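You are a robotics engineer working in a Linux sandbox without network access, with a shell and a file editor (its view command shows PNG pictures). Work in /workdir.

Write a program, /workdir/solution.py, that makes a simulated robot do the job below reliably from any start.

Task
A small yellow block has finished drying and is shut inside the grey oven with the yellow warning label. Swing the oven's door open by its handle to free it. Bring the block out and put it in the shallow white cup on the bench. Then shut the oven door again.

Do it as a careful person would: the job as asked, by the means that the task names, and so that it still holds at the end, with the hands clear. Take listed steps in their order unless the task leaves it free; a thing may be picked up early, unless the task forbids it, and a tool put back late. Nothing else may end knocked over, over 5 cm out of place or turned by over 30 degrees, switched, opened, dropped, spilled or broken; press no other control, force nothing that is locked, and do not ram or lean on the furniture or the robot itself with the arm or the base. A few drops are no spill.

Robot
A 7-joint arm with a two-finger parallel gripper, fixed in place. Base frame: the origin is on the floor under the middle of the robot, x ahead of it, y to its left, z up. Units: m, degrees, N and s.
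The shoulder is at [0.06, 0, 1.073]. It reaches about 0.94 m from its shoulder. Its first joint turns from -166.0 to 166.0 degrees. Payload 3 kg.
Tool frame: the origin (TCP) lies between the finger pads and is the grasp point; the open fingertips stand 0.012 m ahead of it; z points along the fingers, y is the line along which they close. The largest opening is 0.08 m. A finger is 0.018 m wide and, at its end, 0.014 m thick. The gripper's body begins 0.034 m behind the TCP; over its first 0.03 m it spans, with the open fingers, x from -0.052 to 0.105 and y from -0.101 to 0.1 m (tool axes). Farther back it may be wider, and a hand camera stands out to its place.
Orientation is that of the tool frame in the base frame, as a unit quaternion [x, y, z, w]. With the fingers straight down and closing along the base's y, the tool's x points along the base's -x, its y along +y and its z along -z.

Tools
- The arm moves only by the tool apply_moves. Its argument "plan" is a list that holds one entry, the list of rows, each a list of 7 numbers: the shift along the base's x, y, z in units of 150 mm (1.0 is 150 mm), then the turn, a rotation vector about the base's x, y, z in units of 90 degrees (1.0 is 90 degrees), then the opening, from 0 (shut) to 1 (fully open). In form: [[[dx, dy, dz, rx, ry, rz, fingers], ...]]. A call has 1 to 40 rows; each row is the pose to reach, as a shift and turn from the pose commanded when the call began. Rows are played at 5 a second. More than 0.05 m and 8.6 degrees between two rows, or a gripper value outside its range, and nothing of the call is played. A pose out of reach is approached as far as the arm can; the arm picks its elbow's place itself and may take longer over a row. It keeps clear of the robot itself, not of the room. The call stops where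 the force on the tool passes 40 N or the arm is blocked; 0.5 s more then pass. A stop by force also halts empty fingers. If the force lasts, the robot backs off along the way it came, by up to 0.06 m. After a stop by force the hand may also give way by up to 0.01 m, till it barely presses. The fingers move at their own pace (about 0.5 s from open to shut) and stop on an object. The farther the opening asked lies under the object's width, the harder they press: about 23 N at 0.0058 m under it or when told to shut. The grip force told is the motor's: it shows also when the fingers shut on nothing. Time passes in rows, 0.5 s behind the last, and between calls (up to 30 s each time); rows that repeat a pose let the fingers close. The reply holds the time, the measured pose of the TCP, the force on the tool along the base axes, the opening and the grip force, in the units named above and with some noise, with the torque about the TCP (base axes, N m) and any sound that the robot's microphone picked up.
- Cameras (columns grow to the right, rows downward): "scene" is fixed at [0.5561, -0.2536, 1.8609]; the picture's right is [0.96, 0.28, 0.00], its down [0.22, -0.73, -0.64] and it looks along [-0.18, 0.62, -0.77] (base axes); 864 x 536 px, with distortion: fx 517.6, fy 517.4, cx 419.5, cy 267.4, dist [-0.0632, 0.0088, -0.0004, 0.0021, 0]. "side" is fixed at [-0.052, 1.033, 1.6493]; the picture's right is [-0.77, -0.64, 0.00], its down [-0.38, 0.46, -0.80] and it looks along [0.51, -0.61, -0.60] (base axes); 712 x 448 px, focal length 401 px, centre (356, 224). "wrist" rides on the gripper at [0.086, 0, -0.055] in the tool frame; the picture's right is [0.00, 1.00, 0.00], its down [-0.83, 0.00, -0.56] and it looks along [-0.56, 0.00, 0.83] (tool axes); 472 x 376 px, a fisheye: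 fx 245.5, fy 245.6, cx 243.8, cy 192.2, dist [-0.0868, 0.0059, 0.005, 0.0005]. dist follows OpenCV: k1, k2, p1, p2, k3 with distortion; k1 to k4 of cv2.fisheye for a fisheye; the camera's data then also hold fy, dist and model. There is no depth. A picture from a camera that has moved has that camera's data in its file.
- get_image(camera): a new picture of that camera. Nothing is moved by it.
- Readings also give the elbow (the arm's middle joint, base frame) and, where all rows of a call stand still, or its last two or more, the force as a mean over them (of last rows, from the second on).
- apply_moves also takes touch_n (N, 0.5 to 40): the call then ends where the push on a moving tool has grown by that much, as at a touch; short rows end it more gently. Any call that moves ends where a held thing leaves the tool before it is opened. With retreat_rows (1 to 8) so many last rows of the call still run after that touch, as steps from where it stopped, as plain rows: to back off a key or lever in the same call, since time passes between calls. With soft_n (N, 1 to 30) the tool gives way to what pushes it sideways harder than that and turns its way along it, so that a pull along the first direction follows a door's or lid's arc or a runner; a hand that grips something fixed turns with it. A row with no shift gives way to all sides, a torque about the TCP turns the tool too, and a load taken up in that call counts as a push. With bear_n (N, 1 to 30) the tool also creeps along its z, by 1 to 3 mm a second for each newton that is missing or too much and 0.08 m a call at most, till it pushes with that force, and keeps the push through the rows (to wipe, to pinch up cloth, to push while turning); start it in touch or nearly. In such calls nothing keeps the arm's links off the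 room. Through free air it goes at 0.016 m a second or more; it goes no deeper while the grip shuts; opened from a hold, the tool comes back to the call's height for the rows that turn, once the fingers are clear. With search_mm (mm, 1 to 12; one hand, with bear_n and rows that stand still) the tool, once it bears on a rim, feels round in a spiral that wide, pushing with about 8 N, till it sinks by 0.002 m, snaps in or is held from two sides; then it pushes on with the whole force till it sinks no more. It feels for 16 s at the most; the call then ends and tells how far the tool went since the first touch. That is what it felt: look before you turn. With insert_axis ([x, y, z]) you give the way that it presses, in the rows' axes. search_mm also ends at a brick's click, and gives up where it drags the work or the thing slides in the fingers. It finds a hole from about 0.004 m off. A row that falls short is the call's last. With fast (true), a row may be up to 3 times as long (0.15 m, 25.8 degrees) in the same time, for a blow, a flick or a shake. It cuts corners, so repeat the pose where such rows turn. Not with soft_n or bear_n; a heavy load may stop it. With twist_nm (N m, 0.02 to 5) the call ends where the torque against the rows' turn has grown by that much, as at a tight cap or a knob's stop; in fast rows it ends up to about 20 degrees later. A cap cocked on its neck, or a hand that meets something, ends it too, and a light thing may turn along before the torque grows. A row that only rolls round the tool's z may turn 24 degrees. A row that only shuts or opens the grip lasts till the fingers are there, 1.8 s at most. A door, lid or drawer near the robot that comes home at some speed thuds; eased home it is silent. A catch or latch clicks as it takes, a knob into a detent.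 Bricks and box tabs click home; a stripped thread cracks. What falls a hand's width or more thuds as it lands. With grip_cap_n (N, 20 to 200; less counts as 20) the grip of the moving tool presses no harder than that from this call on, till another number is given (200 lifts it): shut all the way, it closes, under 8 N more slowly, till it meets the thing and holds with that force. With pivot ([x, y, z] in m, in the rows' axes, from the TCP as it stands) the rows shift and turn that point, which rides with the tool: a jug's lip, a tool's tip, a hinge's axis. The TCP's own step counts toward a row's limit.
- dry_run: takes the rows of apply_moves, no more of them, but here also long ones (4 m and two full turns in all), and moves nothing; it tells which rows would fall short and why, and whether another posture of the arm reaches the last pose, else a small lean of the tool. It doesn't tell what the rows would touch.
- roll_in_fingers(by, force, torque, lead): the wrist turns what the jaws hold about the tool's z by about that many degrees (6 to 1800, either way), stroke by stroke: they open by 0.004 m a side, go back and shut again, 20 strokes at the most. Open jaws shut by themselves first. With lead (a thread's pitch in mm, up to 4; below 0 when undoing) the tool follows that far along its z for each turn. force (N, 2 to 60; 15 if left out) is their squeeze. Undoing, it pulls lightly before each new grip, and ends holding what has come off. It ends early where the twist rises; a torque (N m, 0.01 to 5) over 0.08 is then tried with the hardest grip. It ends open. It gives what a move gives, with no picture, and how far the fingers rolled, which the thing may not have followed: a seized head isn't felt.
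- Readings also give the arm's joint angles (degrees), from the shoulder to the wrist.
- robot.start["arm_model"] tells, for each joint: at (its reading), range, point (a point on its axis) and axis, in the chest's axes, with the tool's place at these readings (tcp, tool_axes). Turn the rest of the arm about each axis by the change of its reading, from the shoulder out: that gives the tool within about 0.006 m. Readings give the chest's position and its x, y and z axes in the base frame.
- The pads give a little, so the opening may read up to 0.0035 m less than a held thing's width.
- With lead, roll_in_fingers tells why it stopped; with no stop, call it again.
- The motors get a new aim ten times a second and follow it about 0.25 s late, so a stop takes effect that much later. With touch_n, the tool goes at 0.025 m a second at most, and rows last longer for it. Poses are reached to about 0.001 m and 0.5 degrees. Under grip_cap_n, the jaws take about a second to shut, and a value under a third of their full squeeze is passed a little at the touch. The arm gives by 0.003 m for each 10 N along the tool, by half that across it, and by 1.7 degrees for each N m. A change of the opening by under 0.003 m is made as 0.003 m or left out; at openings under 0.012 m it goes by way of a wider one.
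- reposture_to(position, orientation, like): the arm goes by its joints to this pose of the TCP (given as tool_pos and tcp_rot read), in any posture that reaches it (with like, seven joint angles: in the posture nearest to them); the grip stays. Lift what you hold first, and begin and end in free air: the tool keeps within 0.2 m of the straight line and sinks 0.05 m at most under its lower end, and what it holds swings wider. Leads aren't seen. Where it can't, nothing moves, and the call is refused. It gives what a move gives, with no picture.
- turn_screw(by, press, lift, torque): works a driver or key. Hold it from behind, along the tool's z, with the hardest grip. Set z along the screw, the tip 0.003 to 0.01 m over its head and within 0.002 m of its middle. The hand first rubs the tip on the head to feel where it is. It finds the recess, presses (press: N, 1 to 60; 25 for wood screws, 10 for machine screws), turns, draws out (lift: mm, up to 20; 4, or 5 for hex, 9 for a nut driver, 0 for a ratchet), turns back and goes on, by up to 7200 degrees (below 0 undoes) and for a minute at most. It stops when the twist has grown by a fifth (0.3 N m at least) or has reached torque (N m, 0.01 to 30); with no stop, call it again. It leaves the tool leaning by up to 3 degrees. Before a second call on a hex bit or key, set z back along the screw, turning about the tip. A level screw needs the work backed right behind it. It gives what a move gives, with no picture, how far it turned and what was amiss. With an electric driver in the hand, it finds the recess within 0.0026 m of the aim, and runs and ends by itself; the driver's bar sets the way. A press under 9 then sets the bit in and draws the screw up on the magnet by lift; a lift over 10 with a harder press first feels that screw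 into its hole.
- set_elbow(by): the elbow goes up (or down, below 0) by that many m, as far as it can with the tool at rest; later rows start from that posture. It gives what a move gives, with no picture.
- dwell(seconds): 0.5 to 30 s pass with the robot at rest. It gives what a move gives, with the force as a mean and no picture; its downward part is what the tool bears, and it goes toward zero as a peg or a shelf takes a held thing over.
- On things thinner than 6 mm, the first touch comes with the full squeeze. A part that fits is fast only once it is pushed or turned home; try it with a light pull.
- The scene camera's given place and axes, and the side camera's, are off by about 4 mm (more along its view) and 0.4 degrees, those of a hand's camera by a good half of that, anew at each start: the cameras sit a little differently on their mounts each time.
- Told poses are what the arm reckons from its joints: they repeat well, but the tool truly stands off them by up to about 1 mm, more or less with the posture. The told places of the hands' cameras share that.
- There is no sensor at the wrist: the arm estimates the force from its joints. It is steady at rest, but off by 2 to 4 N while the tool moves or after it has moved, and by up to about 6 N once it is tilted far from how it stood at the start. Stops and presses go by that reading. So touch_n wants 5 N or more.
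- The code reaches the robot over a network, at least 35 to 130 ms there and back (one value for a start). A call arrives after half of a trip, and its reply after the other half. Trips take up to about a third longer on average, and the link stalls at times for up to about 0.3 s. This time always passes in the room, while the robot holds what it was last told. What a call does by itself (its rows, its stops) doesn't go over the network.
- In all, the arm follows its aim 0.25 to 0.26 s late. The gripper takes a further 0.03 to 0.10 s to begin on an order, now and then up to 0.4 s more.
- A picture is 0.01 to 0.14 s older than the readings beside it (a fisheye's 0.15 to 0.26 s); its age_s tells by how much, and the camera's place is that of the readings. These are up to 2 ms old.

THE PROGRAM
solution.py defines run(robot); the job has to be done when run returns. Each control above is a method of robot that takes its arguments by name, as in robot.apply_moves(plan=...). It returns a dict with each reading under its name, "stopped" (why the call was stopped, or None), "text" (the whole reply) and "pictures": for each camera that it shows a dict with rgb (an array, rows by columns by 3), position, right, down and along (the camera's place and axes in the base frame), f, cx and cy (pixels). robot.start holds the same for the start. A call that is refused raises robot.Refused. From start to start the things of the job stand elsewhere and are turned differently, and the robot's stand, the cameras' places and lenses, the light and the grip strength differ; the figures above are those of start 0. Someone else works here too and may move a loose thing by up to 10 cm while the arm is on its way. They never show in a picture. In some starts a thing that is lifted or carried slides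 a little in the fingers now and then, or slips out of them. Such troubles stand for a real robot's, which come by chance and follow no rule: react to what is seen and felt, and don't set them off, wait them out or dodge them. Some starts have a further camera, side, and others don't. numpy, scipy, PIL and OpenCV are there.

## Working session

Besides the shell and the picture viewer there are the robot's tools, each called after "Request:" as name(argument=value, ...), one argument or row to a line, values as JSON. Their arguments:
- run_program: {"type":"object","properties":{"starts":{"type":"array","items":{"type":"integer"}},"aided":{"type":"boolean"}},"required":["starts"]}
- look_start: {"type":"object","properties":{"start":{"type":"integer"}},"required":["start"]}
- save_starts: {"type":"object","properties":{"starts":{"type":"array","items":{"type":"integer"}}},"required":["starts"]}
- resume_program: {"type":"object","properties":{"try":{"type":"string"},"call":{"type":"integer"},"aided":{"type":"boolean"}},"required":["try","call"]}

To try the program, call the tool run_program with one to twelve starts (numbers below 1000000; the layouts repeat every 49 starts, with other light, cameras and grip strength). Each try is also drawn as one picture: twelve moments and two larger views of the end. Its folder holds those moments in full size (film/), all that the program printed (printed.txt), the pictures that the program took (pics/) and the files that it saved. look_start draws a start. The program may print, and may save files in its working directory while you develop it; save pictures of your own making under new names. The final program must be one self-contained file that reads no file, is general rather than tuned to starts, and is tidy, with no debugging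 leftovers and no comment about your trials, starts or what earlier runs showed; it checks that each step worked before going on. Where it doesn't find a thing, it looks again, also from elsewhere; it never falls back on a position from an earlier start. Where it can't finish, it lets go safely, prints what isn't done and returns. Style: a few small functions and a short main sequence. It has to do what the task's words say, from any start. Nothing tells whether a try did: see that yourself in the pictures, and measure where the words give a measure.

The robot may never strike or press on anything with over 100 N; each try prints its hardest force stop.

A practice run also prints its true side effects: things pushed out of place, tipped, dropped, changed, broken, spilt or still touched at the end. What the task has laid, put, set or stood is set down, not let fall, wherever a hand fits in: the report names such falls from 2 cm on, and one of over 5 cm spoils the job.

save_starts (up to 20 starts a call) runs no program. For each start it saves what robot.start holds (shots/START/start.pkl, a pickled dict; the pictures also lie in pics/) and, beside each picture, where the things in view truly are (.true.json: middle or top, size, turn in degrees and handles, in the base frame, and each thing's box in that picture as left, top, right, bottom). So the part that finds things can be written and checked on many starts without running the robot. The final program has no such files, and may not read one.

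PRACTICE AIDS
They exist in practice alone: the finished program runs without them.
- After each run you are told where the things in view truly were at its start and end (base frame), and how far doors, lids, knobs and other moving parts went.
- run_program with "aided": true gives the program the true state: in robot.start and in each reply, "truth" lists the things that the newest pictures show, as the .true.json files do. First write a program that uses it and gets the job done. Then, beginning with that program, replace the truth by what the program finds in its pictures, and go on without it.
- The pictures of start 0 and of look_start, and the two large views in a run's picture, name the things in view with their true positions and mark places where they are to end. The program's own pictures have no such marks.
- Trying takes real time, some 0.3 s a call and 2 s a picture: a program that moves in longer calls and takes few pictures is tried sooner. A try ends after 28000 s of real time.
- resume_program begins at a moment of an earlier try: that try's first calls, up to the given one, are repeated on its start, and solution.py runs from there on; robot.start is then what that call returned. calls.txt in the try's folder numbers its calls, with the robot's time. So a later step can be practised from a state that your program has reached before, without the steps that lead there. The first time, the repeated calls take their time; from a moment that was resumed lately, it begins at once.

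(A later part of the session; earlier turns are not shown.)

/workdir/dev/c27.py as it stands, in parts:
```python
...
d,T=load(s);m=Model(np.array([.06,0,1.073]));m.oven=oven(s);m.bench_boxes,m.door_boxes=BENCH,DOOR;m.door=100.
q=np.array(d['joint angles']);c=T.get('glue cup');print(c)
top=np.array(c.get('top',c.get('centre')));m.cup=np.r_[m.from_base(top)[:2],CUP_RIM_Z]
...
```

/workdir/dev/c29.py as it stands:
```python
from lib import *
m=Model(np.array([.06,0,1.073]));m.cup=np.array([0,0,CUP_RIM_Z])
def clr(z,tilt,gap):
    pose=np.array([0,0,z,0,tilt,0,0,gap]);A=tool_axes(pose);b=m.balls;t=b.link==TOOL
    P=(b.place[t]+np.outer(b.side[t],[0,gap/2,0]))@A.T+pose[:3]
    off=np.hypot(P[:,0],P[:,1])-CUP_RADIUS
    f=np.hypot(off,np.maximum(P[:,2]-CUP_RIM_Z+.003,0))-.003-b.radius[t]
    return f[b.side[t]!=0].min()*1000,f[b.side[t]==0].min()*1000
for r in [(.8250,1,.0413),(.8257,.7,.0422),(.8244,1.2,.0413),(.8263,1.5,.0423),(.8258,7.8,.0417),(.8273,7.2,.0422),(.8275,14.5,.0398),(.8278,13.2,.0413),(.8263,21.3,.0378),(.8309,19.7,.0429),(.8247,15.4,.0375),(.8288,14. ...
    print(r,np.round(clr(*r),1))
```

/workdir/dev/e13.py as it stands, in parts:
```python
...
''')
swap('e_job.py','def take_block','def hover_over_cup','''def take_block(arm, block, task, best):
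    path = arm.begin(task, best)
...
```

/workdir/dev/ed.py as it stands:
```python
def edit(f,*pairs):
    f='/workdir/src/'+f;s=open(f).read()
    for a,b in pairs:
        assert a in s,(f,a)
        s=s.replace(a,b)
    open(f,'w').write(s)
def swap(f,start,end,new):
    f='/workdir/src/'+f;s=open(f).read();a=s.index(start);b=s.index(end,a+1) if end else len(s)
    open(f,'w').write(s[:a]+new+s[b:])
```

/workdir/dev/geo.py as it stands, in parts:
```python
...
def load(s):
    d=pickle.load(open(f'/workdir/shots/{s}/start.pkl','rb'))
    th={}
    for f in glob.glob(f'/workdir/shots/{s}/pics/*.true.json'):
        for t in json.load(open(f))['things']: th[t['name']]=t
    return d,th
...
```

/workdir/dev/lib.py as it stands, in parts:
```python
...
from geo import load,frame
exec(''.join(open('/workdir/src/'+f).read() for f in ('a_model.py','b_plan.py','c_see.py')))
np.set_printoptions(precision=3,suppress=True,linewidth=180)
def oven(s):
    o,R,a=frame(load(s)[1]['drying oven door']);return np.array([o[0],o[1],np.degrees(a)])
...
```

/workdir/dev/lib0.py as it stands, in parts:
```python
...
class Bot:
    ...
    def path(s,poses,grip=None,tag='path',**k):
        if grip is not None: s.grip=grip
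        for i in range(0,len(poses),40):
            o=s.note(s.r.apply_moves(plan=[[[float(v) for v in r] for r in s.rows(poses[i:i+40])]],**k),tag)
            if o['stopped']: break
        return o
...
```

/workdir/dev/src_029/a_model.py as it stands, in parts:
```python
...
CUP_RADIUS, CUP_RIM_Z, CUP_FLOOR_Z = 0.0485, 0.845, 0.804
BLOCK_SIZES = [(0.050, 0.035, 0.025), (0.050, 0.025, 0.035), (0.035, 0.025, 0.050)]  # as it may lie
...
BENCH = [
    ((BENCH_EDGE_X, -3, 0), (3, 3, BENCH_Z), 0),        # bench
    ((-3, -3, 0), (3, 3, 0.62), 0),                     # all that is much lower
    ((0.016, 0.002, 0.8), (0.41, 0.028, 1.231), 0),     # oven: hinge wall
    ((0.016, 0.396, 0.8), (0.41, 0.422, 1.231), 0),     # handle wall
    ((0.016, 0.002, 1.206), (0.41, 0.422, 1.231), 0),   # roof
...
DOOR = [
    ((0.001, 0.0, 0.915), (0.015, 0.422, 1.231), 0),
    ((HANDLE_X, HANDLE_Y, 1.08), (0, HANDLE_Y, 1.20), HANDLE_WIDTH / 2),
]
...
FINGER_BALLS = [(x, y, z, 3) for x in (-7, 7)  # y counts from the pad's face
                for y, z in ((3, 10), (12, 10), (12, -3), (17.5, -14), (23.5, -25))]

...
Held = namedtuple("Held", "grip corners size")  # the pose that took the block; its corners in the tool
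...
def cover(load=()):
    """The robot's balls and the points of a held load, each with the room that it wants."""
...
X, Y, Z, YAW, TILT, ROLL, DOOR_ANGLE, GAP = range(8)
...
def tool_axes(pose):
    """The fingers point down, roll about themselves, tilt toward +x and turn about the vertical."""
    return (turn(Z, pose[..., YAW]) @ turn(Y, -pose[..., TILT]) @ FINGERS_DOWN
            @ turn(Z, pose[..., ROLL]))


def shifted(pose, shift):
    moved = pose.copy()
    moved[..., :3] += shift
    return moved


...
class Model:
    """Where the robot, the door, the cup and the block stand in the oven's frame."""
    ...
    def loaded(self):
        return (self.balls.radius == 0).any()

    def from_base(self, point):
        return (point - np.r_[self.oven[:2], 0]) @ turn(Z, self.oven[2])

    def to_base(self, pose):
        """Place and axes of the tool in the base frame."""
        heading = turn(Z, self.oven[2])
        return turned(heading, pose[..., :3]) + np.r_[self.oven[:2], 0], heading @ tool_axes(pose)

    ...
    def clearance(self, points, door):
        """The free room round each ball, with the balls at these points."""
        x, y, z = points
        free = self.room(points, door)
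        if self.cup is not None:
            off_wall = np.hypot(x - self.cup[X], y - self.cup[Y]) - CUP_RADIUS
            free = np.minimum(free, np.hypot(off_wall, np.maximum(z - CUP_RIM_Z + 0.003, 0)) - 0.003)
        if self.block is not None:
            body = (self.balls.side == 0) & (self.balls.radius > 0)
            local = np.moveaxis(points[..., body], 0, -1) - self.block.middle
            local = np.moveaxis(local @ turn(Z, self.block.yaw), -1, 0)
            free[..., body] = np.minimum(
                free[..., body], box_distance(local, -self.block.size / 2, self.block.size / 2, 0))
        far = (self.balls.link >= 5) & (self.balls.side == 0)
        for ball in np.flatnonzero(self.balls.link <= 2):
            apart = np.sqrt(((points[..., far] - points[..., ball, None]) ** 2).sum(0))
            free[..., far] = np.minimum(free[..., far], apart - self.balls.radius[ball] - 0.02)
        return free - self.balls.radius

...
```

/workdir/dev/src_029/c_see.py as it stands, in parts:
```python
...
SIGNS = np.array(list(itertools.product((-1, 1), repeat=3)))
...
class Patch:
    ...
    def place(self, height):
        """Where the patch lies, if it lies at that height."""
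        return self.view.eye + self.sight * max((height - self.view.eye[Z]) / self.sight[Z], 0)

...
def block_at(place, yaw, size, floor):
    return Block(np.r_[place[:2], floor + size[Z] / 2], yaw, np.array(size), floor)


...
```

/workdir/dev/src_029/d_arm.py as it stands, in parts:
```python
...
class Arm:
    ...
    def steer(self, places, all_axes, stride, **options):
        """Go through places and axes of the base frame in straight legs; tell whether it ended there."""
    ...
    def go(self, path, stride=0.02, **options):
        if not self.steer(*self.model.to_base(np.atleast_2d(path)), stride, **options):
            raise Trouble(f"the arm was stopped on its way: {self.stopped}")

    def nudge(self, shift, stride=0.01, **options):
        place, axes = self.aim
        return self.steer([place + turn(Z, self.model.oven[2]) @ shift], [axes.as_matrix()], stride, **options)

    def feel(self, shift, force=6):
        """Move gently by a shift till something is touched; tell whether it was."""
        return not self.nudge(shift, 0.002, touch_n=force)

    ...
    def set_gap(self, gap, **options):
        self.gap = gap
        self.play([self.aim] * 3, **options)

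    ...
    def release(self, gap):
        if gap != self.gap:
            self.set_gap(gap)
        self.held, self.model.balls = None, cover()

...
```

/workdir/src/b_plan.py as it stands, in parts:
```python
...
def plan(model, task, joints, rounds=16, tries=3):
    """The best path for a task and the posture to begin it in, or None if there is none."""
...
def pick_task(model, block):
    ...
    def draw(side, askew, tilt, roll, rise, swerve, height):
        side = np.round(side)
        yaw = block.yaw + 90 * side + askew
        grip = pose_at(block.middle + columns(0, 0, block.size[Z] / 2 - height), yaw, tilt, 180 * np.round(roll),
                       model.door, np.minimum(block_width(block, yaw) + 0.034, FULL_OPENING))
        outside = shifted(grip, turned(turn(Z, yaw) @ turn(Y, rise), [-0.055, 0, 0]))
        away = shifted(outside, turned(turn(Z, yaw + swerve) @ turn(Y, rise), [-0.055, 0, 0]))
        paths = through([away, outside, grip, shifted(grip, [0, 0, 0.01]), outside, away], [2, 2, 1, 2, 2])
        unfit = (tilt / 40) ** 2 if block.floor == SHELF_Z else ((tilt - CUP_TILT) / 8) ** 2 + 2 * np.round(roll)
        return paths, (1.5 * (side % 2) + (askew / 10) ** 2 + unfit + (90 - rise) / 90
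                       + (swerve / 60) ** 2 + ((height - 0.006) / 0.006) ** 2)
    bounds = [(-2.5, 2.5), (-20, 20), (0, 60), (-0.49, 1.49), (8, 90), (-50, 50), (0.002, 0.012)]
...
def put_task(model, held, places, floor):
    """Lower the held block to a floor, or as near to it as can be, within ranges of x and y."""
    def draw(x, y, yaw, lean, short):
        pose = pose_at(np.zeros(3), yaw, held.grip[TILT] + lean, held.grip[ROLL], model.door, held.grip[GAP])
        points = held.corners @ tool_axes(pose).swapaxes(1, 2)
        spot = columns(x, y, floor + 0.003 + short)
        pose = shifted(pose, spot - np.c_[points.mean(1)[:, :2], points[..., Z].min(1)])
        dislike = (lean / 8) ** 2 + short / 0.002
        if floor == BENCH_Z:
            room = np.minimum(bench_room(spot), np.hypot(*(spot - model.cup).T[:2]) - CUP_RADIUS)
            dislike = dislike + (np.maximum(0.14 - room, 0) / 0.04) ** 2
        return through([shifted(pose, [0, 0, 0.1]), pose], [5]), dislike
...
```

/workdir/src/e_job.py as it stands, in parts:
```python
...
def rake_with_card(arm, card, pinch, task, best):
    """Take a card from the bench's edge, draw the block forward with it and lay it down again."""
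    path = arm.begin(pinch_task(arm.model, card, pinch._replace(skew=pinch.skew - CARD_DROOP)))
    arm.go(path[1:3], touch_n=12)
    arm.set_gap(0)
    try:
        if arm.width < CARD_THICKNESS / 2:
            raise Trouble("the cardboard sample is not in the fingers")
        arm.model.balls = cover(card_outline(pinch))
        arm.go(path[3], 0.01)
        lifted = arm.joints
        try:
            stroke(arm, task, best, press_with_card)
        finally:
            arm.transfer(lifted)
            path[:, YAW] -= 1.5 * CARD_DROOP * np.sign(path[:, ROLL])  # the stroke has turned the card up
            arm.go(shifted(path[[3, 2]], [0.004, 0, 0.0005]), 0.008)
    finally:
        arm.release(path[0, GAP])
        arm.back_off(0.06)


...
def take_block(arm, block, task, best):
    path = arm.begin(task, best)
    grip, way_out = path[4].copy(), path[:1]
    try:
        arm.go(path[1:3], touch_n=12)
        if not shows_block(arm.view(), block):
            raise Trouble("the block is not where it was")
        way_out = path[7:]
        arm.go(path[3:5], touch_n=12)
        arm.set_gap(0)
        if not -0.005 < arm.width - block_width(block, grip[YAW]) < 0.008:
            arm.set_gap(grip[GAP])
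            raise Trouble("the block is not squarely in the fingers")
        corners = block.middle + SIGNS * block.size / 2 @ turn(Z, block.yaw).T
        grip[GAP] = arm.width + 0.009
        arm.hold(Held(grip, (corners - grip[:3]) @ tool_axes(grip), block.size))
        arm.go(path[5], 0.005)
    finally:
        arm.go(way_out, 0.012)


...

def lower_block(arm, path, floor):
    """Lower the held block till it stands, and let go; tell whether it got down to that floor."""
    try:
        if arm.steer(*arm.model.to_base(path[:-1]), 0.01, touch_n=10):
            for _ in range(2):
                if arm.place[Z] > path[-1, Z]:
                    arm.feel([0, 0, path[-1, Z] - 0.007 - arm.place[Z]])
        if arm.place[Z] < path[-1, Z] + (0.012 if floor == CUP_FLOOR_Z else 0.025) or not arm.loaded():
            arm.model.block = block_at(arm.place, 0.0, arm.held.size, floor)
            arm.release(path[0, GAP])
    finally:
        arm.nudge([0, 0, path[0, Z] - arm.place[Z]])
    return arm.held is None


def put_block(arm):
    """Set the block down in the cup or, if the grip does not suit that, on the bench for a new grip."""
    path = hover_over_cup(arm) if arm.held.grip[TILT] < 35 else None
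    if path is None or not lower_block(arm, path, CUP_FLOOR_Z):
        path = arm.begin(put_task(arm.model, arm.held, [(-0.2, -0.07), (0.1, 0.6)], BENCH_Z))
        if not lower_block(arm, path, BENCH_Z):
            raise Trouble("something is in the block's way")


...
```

View /workdir/dev/t.png

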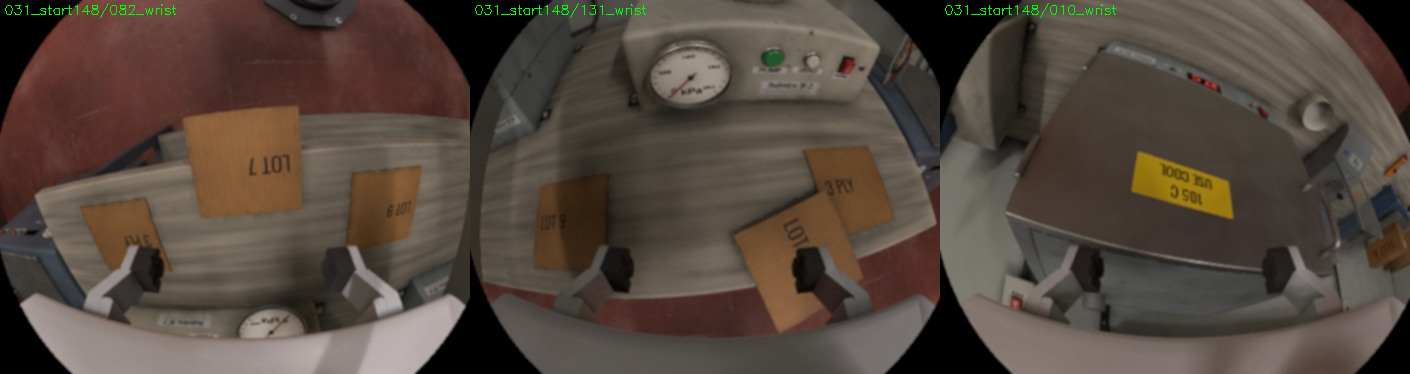

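```bash
cd /workdir/dev; cat > /tmp/e.py <<'EOF'
from ed import *
edit('a_model.py',
('(17.5, -14), (23.5, -25))','(17.5, -14), (20.5, -19), (23.5, -25))'),
('np.hypot(off_wall, np.maximum(z - CUP_RIM_Z + 0.003, 0)) - 0.003)','np.hypot(off_wall, np.maximum(z - CUP_RIM_Z, 0)) - 0.004)'))
edit('b_plan.py',
('((height - 0.006) / 0.006) ** 2)','((height - 0.004) / 0.004) ** 2)'),
('floor + 0.003 + short)','floor + 0.002 + short)'),
('short / 0.002','short / 0.004'))
edit('e_job.py',
('grip[GAP] = arm.width + 0.009','grip[GAP] = arm.width + 0.0045'))
swap('e_job.py','def lower_block','def put_block','''def lower_block(arm, path, floor):
    """Lower the held block to a floor and let go; tell whether it got down there."""
    depth = path[-1, Z] - (0.001 if floor == CUP_FLOOR_Z else 0.007)  # deeper, the fingers would jam in the cup
    try:
        if arm.steer(*arm.model.to_base(path[:-1]), 0.01, touch_n=10):
            for _ in range(2):
                if arm.place[Z] > path[-1, Z] + 0.001:
                    arm.feel([0, 0, depth - arm.place[Z]])
        if arm.place[Z] < path[-1, Z] + (0.012 if floor == CUP_FLOOR_Z else 0.025) or not arm.loaded():
            arm.model.block = block_at(arm.place, 0.0, arm.held.size, floor)
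            arm.release(path[0, GAP])
            if arm.width < arm.gap - 0.001:
                arm.set_gap(0)
                arm.nudge([0, 0, 0.007])
                arm.set_gap(path[0, GAP])
    finally:
        arm.nudge([0, 0, path[0, Z] - arm.place[Z]])
    return arm.held is None


''')
edit('e_job.py',
('''            arm.go(shifted(path[[3, 2]], [0.004, 0, 0.0005]), 0.008)
''','''            arm.go(shifted(path[[3, 2]], [0, 0, 0.0005]), 0.008)
            arm.feel([0.02, 0, 0])
'''))
EOF
PYTHONPATH=. python /tmp/e.py; sed -i 's/np.hypot(off,np.maximum(P\[:,2\]-CUP_RIM_Z+.003,0))-.003/np.hypot(off,np.maximum(P[:,2]-CUP_RIM_Z,0))-.004/' c29.py; python c29.py
cat > c26.py <<'EOF'
from lib import *
part=int(sys.argv[1])
for s in (26,1,18,43,29,39,23,40,34,9,0,25,2,42)[part::2]:
    d,T=load(s);m=Model(np.array([.06,0,1.073]));m.oven=oven(s);m.bench_boxes,m.door_boxes=BENCH,DOOR;m.door=100.
    q=np.array(d['joint angles'])
    c=T.get('glue cup')
    top=np.array(c.get('top',c.get('centre')));m.cup=np.r_[m.from_base(top)[:2],CUP_RIM_Z]
    out=[]
    for tilt in (0,10,18,26):
        size=np.array(BLOCK_SIZES[0]);grip=np.array([0,0,0.8215,0,tilt,0,100,0.039])
        corners=np.array([0,0,.8125])+SIGNS*size/2
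        h=Held(grip,(corners-grip[:3])@tool_axes(grip),size);m.balls=cover(h.corners)
        b=plan(m,put_task(m,h,[(v,v) for v in m.cup[:2]],CUP_FLOOR_Z),q,tries=2)
        out.append('         -          ' if b is None else '%4.1f/%+3.0f/%4.1f/%.4f '%(b.cost,b.numbers[3],1000*b.numbers[4],b.path[-1,Z]))
    print('%2d'%s,'%.2f'%np.hypot(top[0]-.06,top[1]),m.cup[:2].round(2),''.join(out),flush=True)
EOF
(OMP_NUM_THREADS=1 python c26.py 0 > /tmp/a0.txt 2>&1 &  OMP_NUM_THREADS=1 python c26.py 1 > /tmp/a1.txt 2>&1; wait); cat /tmp/a0.txt /tmp/a1.txt | sort -k2 -n
```

```text
(0.825, 1, 0.0413) [-0.9  9.8]
(0.8257, 0.7, 0.0422) [-0.7 10.6]
(0.8244, 1.2, 0.0413) [-1.4  9.2]
(0.8263, 1.5, 0.0423) [-0.8 11. ]
(0.8258, 7.8, 0.0417) [-1.5  9.1]
(0.8273, 7.2, 0.0422) [-1.1 10.8]
(0.8275, 14.5, 0.0398) [-1.1  8.9]
(0.8278, 13.2, 0.0413) [-1.1  9.6]
(0.8263, 21.3, 0.0378) [-3.1  5.6]
(0.8309, 19.7, 0.0429) [-2.2 10.6]
(0.8247, 15.4, 0.0375) [-2.4  5.9]
(0.8288, 14.3, 0.0396) [-0.4 10.3]
(0.8361, 28, 0.0432) [-1.1 12.5]
42 0.40 [-0.14  0.51]  2.6/ -3/ 5.3/0.8339  2.7/ -5/ 4.6/0.8341  3.2/ -6/ 5.5/0.8355  3.8/ -6/ 7.7/0.8377 
 9 0.53 [-0.07  0.6 ]  3.8/ +8/ 3.8/0.8348  3.3/ +2/ 7.4/0.8359  3.3/ -4/ 6.7/0.8360  3.7/ -6/ 7.8/0.8378 
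34 0.59 [0.08 0.54]  3.1/ -3/ 5.2/0.8339  3.4/ -5/ 4.3/0.8339  3.9/ -7/ 4.4/0.8348  5.1/-10/ 4.5/0.8358 
 2 0.76 [-0.09  0.46]  2.6/ +2/ 5.3/0.8338  2.6/ -5/ 4.7/0.8341  3.0/ -5/ 5.9/0.8356  3.5/ -6/ 7.8/0.8377 
40 0.76 [0.05 0.53]  3.0/ -3/ 5.1/0.8339  3.4/ -7/ 3.2/0.8337  4.7/-11/ 2.3/0.8342  7.0/-15/ 1.7/0.8350 
 0 0.79 [-0.03  0.5 ]  2.6/ +3/ 5.3/0.8339  2.7/ -4/ 4.8/0.8341  3.0/ -5/ 6.0/0.8356  3.5/ -6/ 7.8/0.8377 
25 0.79 [-0.07  0.4 ]  2.6/ +3/ 5.3/0.8339  2.7/ -4/ 4.8/0.8342  3.0/ -5/ 5.9/0.8356  3.5/ -6/ 7.8/0.8377 
23 0.81 [-0.23  0.67]  2.8/ +4/ 4.8/0.8341  2.7/ -4/ 5.0/0.8342  3.0/ -5/ 6.0/0.8356  3.6/ -6/ 7.8/0.8377 
39 0.81 [0.15 0.5 ]  4.9/ +9/ 2.5/0.8335  4.2/ +3/ 6.8/0.8356  4.2/ -4/ 5.9/0.8353  5.1/ -7/ 6.9/0.8371 
29 0.83 [-0.04  0.54]  3.3/ +8/ 3.5/0.8342  3.0/ -1/ 6.5/0.8346  3.1/ -5/ 6.0/0.8356  3.7/ -6/ 8.0/0.8379 
43 0.83 [-0.05  0.58]  4.6/+10/ 3.7/0.8353  3.4/ +4/ 7.0/0.8362  3.4/ -3/ 7.7/0.8364  3.7/ -6/ 7.9/0.8377 
18 0.85 [-0.17  0.78]  6.7/+16/ 2.4/0.8359  4.0/ +7/ 6.1/0.8367  3.7/ +2/ 9.3/0.8376  3.7/ -5/ 8.6/0.8381 
 1 0.87 [-0.06  0.51]  8.5/+19/ 2.7/0.8373  4.7/+10/ 5.8/0.8375  3.8/ +3/ 9.1/0.8380  3.7/ -4/ 9.1/0.8383 
26 0.89 [-0.18  0.79]          -           9.5/+19/ 6.3/0.8408  6.4/+12/ 8.3/0.8406  5.0/ +6/11.1/0.8410 
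```

```bash
cd /workdir; ls; wc -l src/*.py; cat src/a_model.py
```

```text
dev
pics
runs
shots
solution.py
src
start0
  302 src/a_model.py
  231 src/b_plan.py
  235 src/c_see.py
  126 src/d_arm.py
  362 src/e_job.py
 1256 total
"""Open the drying oven, put its yellow block into the white cup and shut the oven again.

The oven is found by its yellow label. Everything else is reckoned in the oven's frame: the origin
lies on the floor under the door's hinge, x points into the oven, y toward the handle and z up.
Each move is first tried on a model of the arm and the bench, and each step is checked afterwards.
Units are m, degrees and N.
"""
import itertools
from collections import namedtuple

import cv2
import numpy as np
from scipy.optimize import least_squares
from scipy.spatial.transform import Rotation

# ---------------------------------------------------------------- sizes of the things

BENCH_Z, SHELF_Z, OVEN_FLOOR_Z, BENCH_EDGE_X = 0.80, 1.02, 0.93, -0.276
LABEL_MIDDLE, LABEL_HALF = np.array([0.0, 0.159, 1.150]), np.array([0.0, 0.055, 0.025])
RED_PARTS = np.array([[0.016, 0.212, 0.865], [0.010, 0.361, 0.865]])  # display and switch
HANDLE_X, HANDLE_Y, HANDLE_WIDTH = -0.036, 0.380, 0.012
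CUP_RADIUS, CUP_RIM_Z, CUP_FLOOR_Z = 0.0485, 0.845, 0.804
BLOCK_SIZES = [(0.050, 0.035, 0.025), (0.050, 0.025, 0.035), (0.035, 0.025, 0.050)]  # as it may lie
BLOCK_BEVEL = 0.0035
CARD_SIDE, CARD_THICKNESS = 0.13, 0.004  # the cardboard samples that lie on the bench

# Obstacles: lowest corner, highest corner and the radius by which the box is grown.
BENCH = [
    ((BENCH_EDGE_X, -3, 0), (3, 3, BENCH_Z), 0),        # bench
    ((-3, -3, 0), (3, 3, 0.62), 0),                     # all that is much lower
    ((0.016, 0.002, 0.8), (0.41, 0.028, 1.231), 0),     # oven: hinge wall
    ((0.016, 0.396, 0.8), (0.41, 0.422, 1.231), 0),     # handle wall
    ((0.016, 0.002, 1.206), (0.41, 0.422, 1.231), 0),   # roof
    ((0.016, 0.002, 0.8), (0.41, 0.422, OVEN_FLOOR_Z), 0),
    ((0.023, 0.002, 1.0), (0.41, 0.422, SHELF_Z), 0),
    ((0.008, 0.35, 0.85), (0.016, 0.372, 0.88), 0.008),  # power switch
    ((-0.115, 0.65, 0.8), (0.22, 0.85, 0.88), 0.005),   # balance and its glass case
    ((-0.02, 0.645, 0.8), (0.22, 0.855, 1.12), 0.005),
    ((-0.04, -0.7, 0.8), (0.5, -0.21, 1.35), 0),        # tester
    ((-0.08, 1.2, 0.8), (0.5, 2.0, 1.25), 0),           # parcel scale
    ((0.18, -3, 1.231), (3, 3, 3), 0),                  # chimney and wall shelf
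    ((-3, -3, 0), (-1.35, 3, 3), 0),                    # far side of the aisle
]
DOOR = [
    ((0.001, 0.0, 0.915), (0.015, 0.422, 1.231), 0),
    ((HANDLE_X, HANDLE_Y, 1.08), (0, HANDLE_Y, 1.20), HANDLE_WIDTH / 2),
]
# The robot's stand, its mast and the mast's head, reckoned from the shoulder.
STAND = ([((0, 0, -0.6), (0, 0, -0.56), 0.25), ((-0.22, 0.16, -0.4), (-0.22, 0.16, 0.42), 0.035)]
         + [((-0.195, y, 0.467), (-0.195, y, 0.467), 0.068) for y in (0.11, 0.16, 0.21)])

# ---------------------------------------------------------------- the arm's model

# For each joint: offset along x, offset along z, twist, and sign and zero of its reading.
JOINTS = [(0, 0, 0, 1, 0), (0, 0, -90, 1, 0), (0, 0.316, 90, 1, 0), (0.0825, 0, 90, -1, 0),
          (-0.0825, 0.384, -90, 1, 0), (0, 0, 90, -1, 180), (0.088, 0, 90, 1, 45)]
JOINT_SIGNS = np.array([joint[3] for joint in JOINTS])
JOINT_RANGE = np.array([(-164, 164), (-99, 99), (-164, 164), (28, 172), (-164, 164), (-33, 160),
                        (-209, 119)], float).T
SHOULDER = (0.06, 0, 0)  # from the chest
WRIST_TO_TCP, FULL_OPENING, TOOL = 0.207, 0.08, 7
CAMERA_PLACE, CAMERA_PITCH = np.array([0.086, 0, -0.055]), 34.0
FINGERS_DOWN = np.diag([-1.0, 1.0, -1.0])

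# Balls that cover the robot: x, y, z and radius in mm, in the frame of their link.
LINK_BALLS = {
    0: [(0, 0, -160, 62), (0, 0, -95, 60), (0, -30, -30, 60), (0, -75, 0, 57)],
    1: [(0, 0, 30, 60), (0, 0, 75, 57), (0, -60, 40, 57), (0, -120, 10, 58), (0, -170, 0, 58)],
    2: [(0, 0, -100, 60), (20, 10, -55, 57), (55, 40, -25, 55), (82, 60, 0, 53)],
    3: [(0, 0, 0, 55), (0, 0, 60, 53), (-40, 35, 35, 55), (-75, 70, 5, 57), (-82, 110, 0, 57)],
    4: [(0, 0, -230, 57), (0, 30, -190, 52), (0, 65, -150, 38), (0, 80, -110, 36),
        (0, 88, -65, 38), (0, 85, -5, 50), (0, 40, 0, 50)],
    5: [(0, 0, 0, 50), (45, 0, 0, 47), (88, 45, 0, 48), (88, 5, 0, 48)],
}
HAND_BALLS = (
    [(0, 0, z, 46) for z in (-180, -155, -132)] + [(x, -68, -130, 24) for x in (-15, 15)]
    + [(0, 75, -118, 14), (0, 0, -105, 33), (60, 0, -83, 12)] + [(90, y, -66, 19) for y in (-9, 9)]
    + [(0, y, z, 25) for y in (-77, -46, -15, 15, 46, 77) for z in (-88, -60)]
    + [(x, y, -43, 9) for x in (-10, 10) for y in (-93, -70, -48, -24, 0, 24, 48, 70, 93)]
    + [(x, y, z, 9) for x in (-11, 11) for y in (-94, 93) for z in (-58, -72, -86, -100)]
    + [(-48, y, -51, 5) for y in (-12, 12)] + [(-36, 0, -66, 19)])
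FINGER_BALLS = [(x, y, z, 3) for x in (-7, 7)  # y counts from the pad's face
                for y, z in ((3, 10), (12, 10), (12, -3), (17.5, -14), (20.5, -19), (23.5, -25))]


Balls = namedtuple("Balls", "link place radius side room")
Block = namedtuple("Block", "middle yaw size floor")
Held = namedtuple("Held", "grip corners size")  # the pose that took the block; its corners in the tool
FORBIDDEN = 100.0  # the least cost of what cannot be done


def cover(load=()):
    """The robot's balls and the points of a held load, each with the room that it wants."""
    rows = [(link, *ball, 0, 10) for link, balls in LINK_BALLS.items() for ball in balls]
    rows += [(TOOL, *ball, 0, 5) for ball in HAND_BALLS]
    rows += [(TOOL, x, side * y, z, r, side, 2) for side in (-1, 1) for x, y, z, r in FINGER_BALLS]
    rows += [(TOOL, *(1000 * point), 0, 0, 2) for point in load]
    link, x, y, z, radius, side, room = np.array(rows).T
    return Balls(link.astype(int), np.c_[x, y, z] / 1000, radius / 1000, side, room / 1000)


# A path is an array of poses with these columns; DOOR_ANGLE and GAP say how the door and the
# fingers stand at that pose.
X, Y, Z, YAW, TILT, ROLL, DOOR_ANGLE, GAP = range(8)


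class Trouble(Exception):
    """A step has not worked."""


def turn(axis, degrees):
    """Rotation matrices about X, Y or Z."""
    angle = np.radians(degrees)
    i, j = (axis + 1) % 3, (axis + 2) % 3
    matrix = np.zeros(np.shape(angle) + (3, 3))
    matrix[..., axis, axis] = 1
    matrix[..., i, i] = matrix[..., j, j] = np.cos(angle)
    matrix[..., j, i], matrix[..., i, j] = np.sin(angle), -np.sin(angle)
    return matrix


def turned(matrix, vector):
    return (matrix @ np.asarray(vector, float)[..., None])[..., 0]


def columns(*values):
    return np.stack(np.broadcast_arrays(*values), -1).astype(float)


def pose_at(place, yaw, tilt, roll, door, gap):
    return columns(*np.moveaxis(place, -1, 0), yaw, tilt, roll, door, gap)


def tool_axes(pose):
    """The fingers point down, roll about themselves, tilt toward +x and turn about the vertical."""
    return (turn(Z, pose[..., YAW]) @ turn(Y, -pose[..., TILT]) @ FINGERS_DOWN
            @ turn(Z, pose[..., ROLL]))


def shifted(pose, shift):
    moved = pose.copy()
    moved[..., :3] += shift
    return moved


def backed_off(pose, distance):
    return shifted(pose, -distance * tool_axes(pose)[..., Z])


def through(corners, steps):
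    """Straight legs through the corners, each with its number of steps."""
    legs = [corners[0][..., None, :]]
    for start, end, count in zip(corners, corners[1:], steps):
        share = np.arange(1, count + 1)[:, None] / count
        legs.append(start[..., None, :] + share * (end - start)[..., None, :])
    return np.concatenate(legs, -2)


def box_distance(points, low, high, radius):
    """Distance of points (x, y and z first) from a grown box, below zero inside it."""
    over = [np.maximum(np.float32(a) - p, p - np.float32(b)) for p, a, b in zip(points, low, high)]
    outside = np.sqrt(sum(np.maximum(o, 0) ** 2 for o in over))
    return outside + np.minimum(np.maximum(np.maximum(over[0], over[1]), over[2]), 0) - radius


def bench_room(points):
    """How far points on the bench lie from its edge and from all that is fixed to it."""
    x, y = points[..., X], points[..., Y]
    return np.min([x - BENCH_EDGE_X] + [box_distance((x, y, BENCH_Z + 0.03 + 0 * x), *box)
                                        for box in BENCH[2:]], axis=0)


class Model:
    """Where the robot, the door, the cup and the block stand in the oven's frame."""

    def __init__(self, shoulder):
        self.shoulder = shoulder
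        self.oven = np.zeros(3)  # x and y of the hinge, and the oven's yaw, in the base frame
        self.bench_boxes, self.door_boxes = [], []
        self.door = 0.0
        self.cup = self.block = None
        self.balls = cover()

    def loaded(self):
        return (self.balls.radius == 0).any()

    def from_base(self, point):
        return (point - np.r_[self.oven[:2], 0]) @ turn(Z, self.oven[2])

    def to_base(self, pose):
        """Place and axes of the tool in the base frame."""
        heading = turn(Z, self.oven[2])
        return turned(heading, pose[..., :3]) + np.r_[self.oven[:2], 0], heading @ tool_axes(pose)

    def frames(self, joints):
        """Origins and axes of the seven links and of the tool."""
        place, axes = self.from_base(self.shoulder), turn(Z, -self.oven[2])
        places, all_axes = [], []
        for angle, (a, d, twist, sign, zero) in zip(np.moveaxis(joints, -1, 0), JOINTS):
            axes = axes @ turn(X, twist) @ turn(Z, 0 * angle)
            place = place + a * axes[..., X] + d * axes[..., Z]
            axes = axes @ turn(Z, sign * angle + zero)
            places.append(place)
            all_axes.append(axes)
        places.append(place + WRIST_TO_TCP * axes[..., Z])
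        all_axes.append(axes @ turn(Z, 135))
        return np.stack(places, -2), np.stack(all_axes, -3)

    def reach(self, joints, pose, rounds):
        """Move the joints to the pose by the least motion, as the arm's own control does."""
        goal = tool_axes(pose)
        for _ in range(rounds):
            places, axes = self.frames(joints)
            hinges = axes[:, :TOOL, :, Z] * JOINT_SIGNS[:, None]
            effect = np.concatenate(
                [np.cross(hinges, places[:, TOOL:] - places[:, :TOOL]), 0.3 * hinges], -1)
            error = np.c_[pose[:, :3] - places[:, TOOL],
                          0.15 * np.cross(axes[:, TOOL], goal, axis=1).sum(-1)]
            damped = effect.swapaxes(1, 2) @ effect + 1e-5 * np.eye(6)
            step = np.degrees(effect @ np.linalg.solve(damped, error[..., None]))[..., 0]
            step /= np.maximum(1, np.abs(step).max(1, keepdims=True) / 30)
            joints = np.clip(joints + step, *JOINT_RANGE)
        return joints

    def follow(self, joints, paths):
        """The joints at each pose of each path."""
        track = [joints]
        for pose in paths.swapaxes(0, 1)[1:]:
            track.append(self.reach(track[-1], pose, 3))
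        return np.stack(track, 1)

    def ball_places(self, track, gap):
        places, axes = self.frames(track)
        points = np.empty((3,) + track.shape[:-1] + self.balls.link.shape, np.float32)
        for link in set(self.balls.link):
            part = self.balls.link == link
            spots = axes[..., link, :, :] @ self.balls.place[part].T + places[..., link, :, None]
            if link == TOOL:
                spots += axes[..., TOOL, :, Y, None] * (np.asarray(gap)[..., None, None] / 2
                                                        * self.balls.side[part])
            points[..., part] = np.moveaxis(spots, -2, 0)
        return points

    def room(self, points, door):
        """The distance of points (x, y and z first) from the door and from all that is fixed."""
        x, y, z = points
        stand = [(self.from_base(self.shoulder + low), self.from_base(self.shoulder + high), radius)
                 for low, high, radius in STAND]
        angle = np.radians(door, dtype=np.float32)[..., None]
        on_door = (x * np.cos(angle) + y * np.sin(angle), y * np.cos(angle) - x * np.sin(angle), z)
        free = np.ones_like(x)
        for where, boxes in ((points, self.bench_boxes + stand), (on_door, self.door_boxes)):
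            for box in boxes:
                np.minimum(free, box_distance(where, *box), out=free)
        return free

    def clearance(self, points, door):
        """The free room round each ball, with the balls at these points."""
        x, y, z = points
        free = self.room(points, door)
        if self.cup is not None:
            off_wall = np.hypot(x - self.cup[X], y - self.cup[Y]) - CUP_RADIUS
            free = np.minimum(free, np.hypot(off_wall, np.maximum(z - CUP_RIM_Z, 0)) - 0.004)
        if self.block is not None:
            body = (self.balls.side == 0) & (self.balls.radius > 0)
            local = np.moveaxis(points[..., body], 0, -1) - self.block.middle
            local = np.moveaxis(local @ turn(Z, self.block.yaw), -1, 0)
            free[..., body] = np.minimum(
                free[..., body], box_distance(local, -self.block.size / 2, self.block.size / 2, 0))
        far = (self.balls.link >= 5) & (self.balls.side == 0)
        for ball in np.flatnonzero(self.balls.link <= 2):
            apart = np.sqrt(((points[..., far] - points[..., ball, None]) ** 2).sum(0))
            free[..., far] = np.minimum(free[..., far], apart - self.balls.radius[ball] - 0.02)
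        return free - self.balls.radius

    def risk(self, track, door, gap):
        """A cost for each track, which is FORBIDDEN or more if the track cannot be driven."""
        free = self.clearance(self.ball_places(track, gap), door)
        room = free.min(-2) / self.balls.room - 0.5
        to_stops = np.minimum(track - JOINT_RANGE[0], JOINT_RANGE[1] - track).min(-2) / 6 - 1
        margins = np.concatenate([room, to_stops], -1)
        fault = np.maximum(-margins, 0).max(-1)
        near = np.exp(-np.maximum(margins, 0))
        cramped_start = (np.clip(0.03 - free[:, 0].min(-1), 0, 0.03) / 0.01) ** 2
        return near.max(-1) + 0.3 * near.sum(-1) + cramped_start + (fault > 0) * (FORBIDDEN + 10 * fault)

    def path_cost(self, joints, paths):
        track = self.follow(joints, paths)
        places, axes = self.frames(track)
        miss = (np.abs(places[..., TOOL, :] - paths[..., :3]).max((1, 2))
                + 0.1 * np.abs(axes[..., TOOL, :, :] - tool_axes(paths)).max((1, 2, 3)))
        jerks = np.abs(np.diff(track, axis=1, prepend=track[:, :1])).max(2)
        cost = ((jerks / 25) ** 4).sum(1) + (miss > 0.002) * (10 * FORBIDDEN + 1000 * miss)
        reached = miss <= 0.002
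        cost[reached] += self.risk(track[reached], paths[reached, :, DOOR_ANGLE],
                                   paths[reached, :, GAP])
        return cost

    def can_follow(self, joints, path):
        return self.path_cost(self.reach(joints[None], path[:1], 4), path[None])[0] < FORBIDDEN
```

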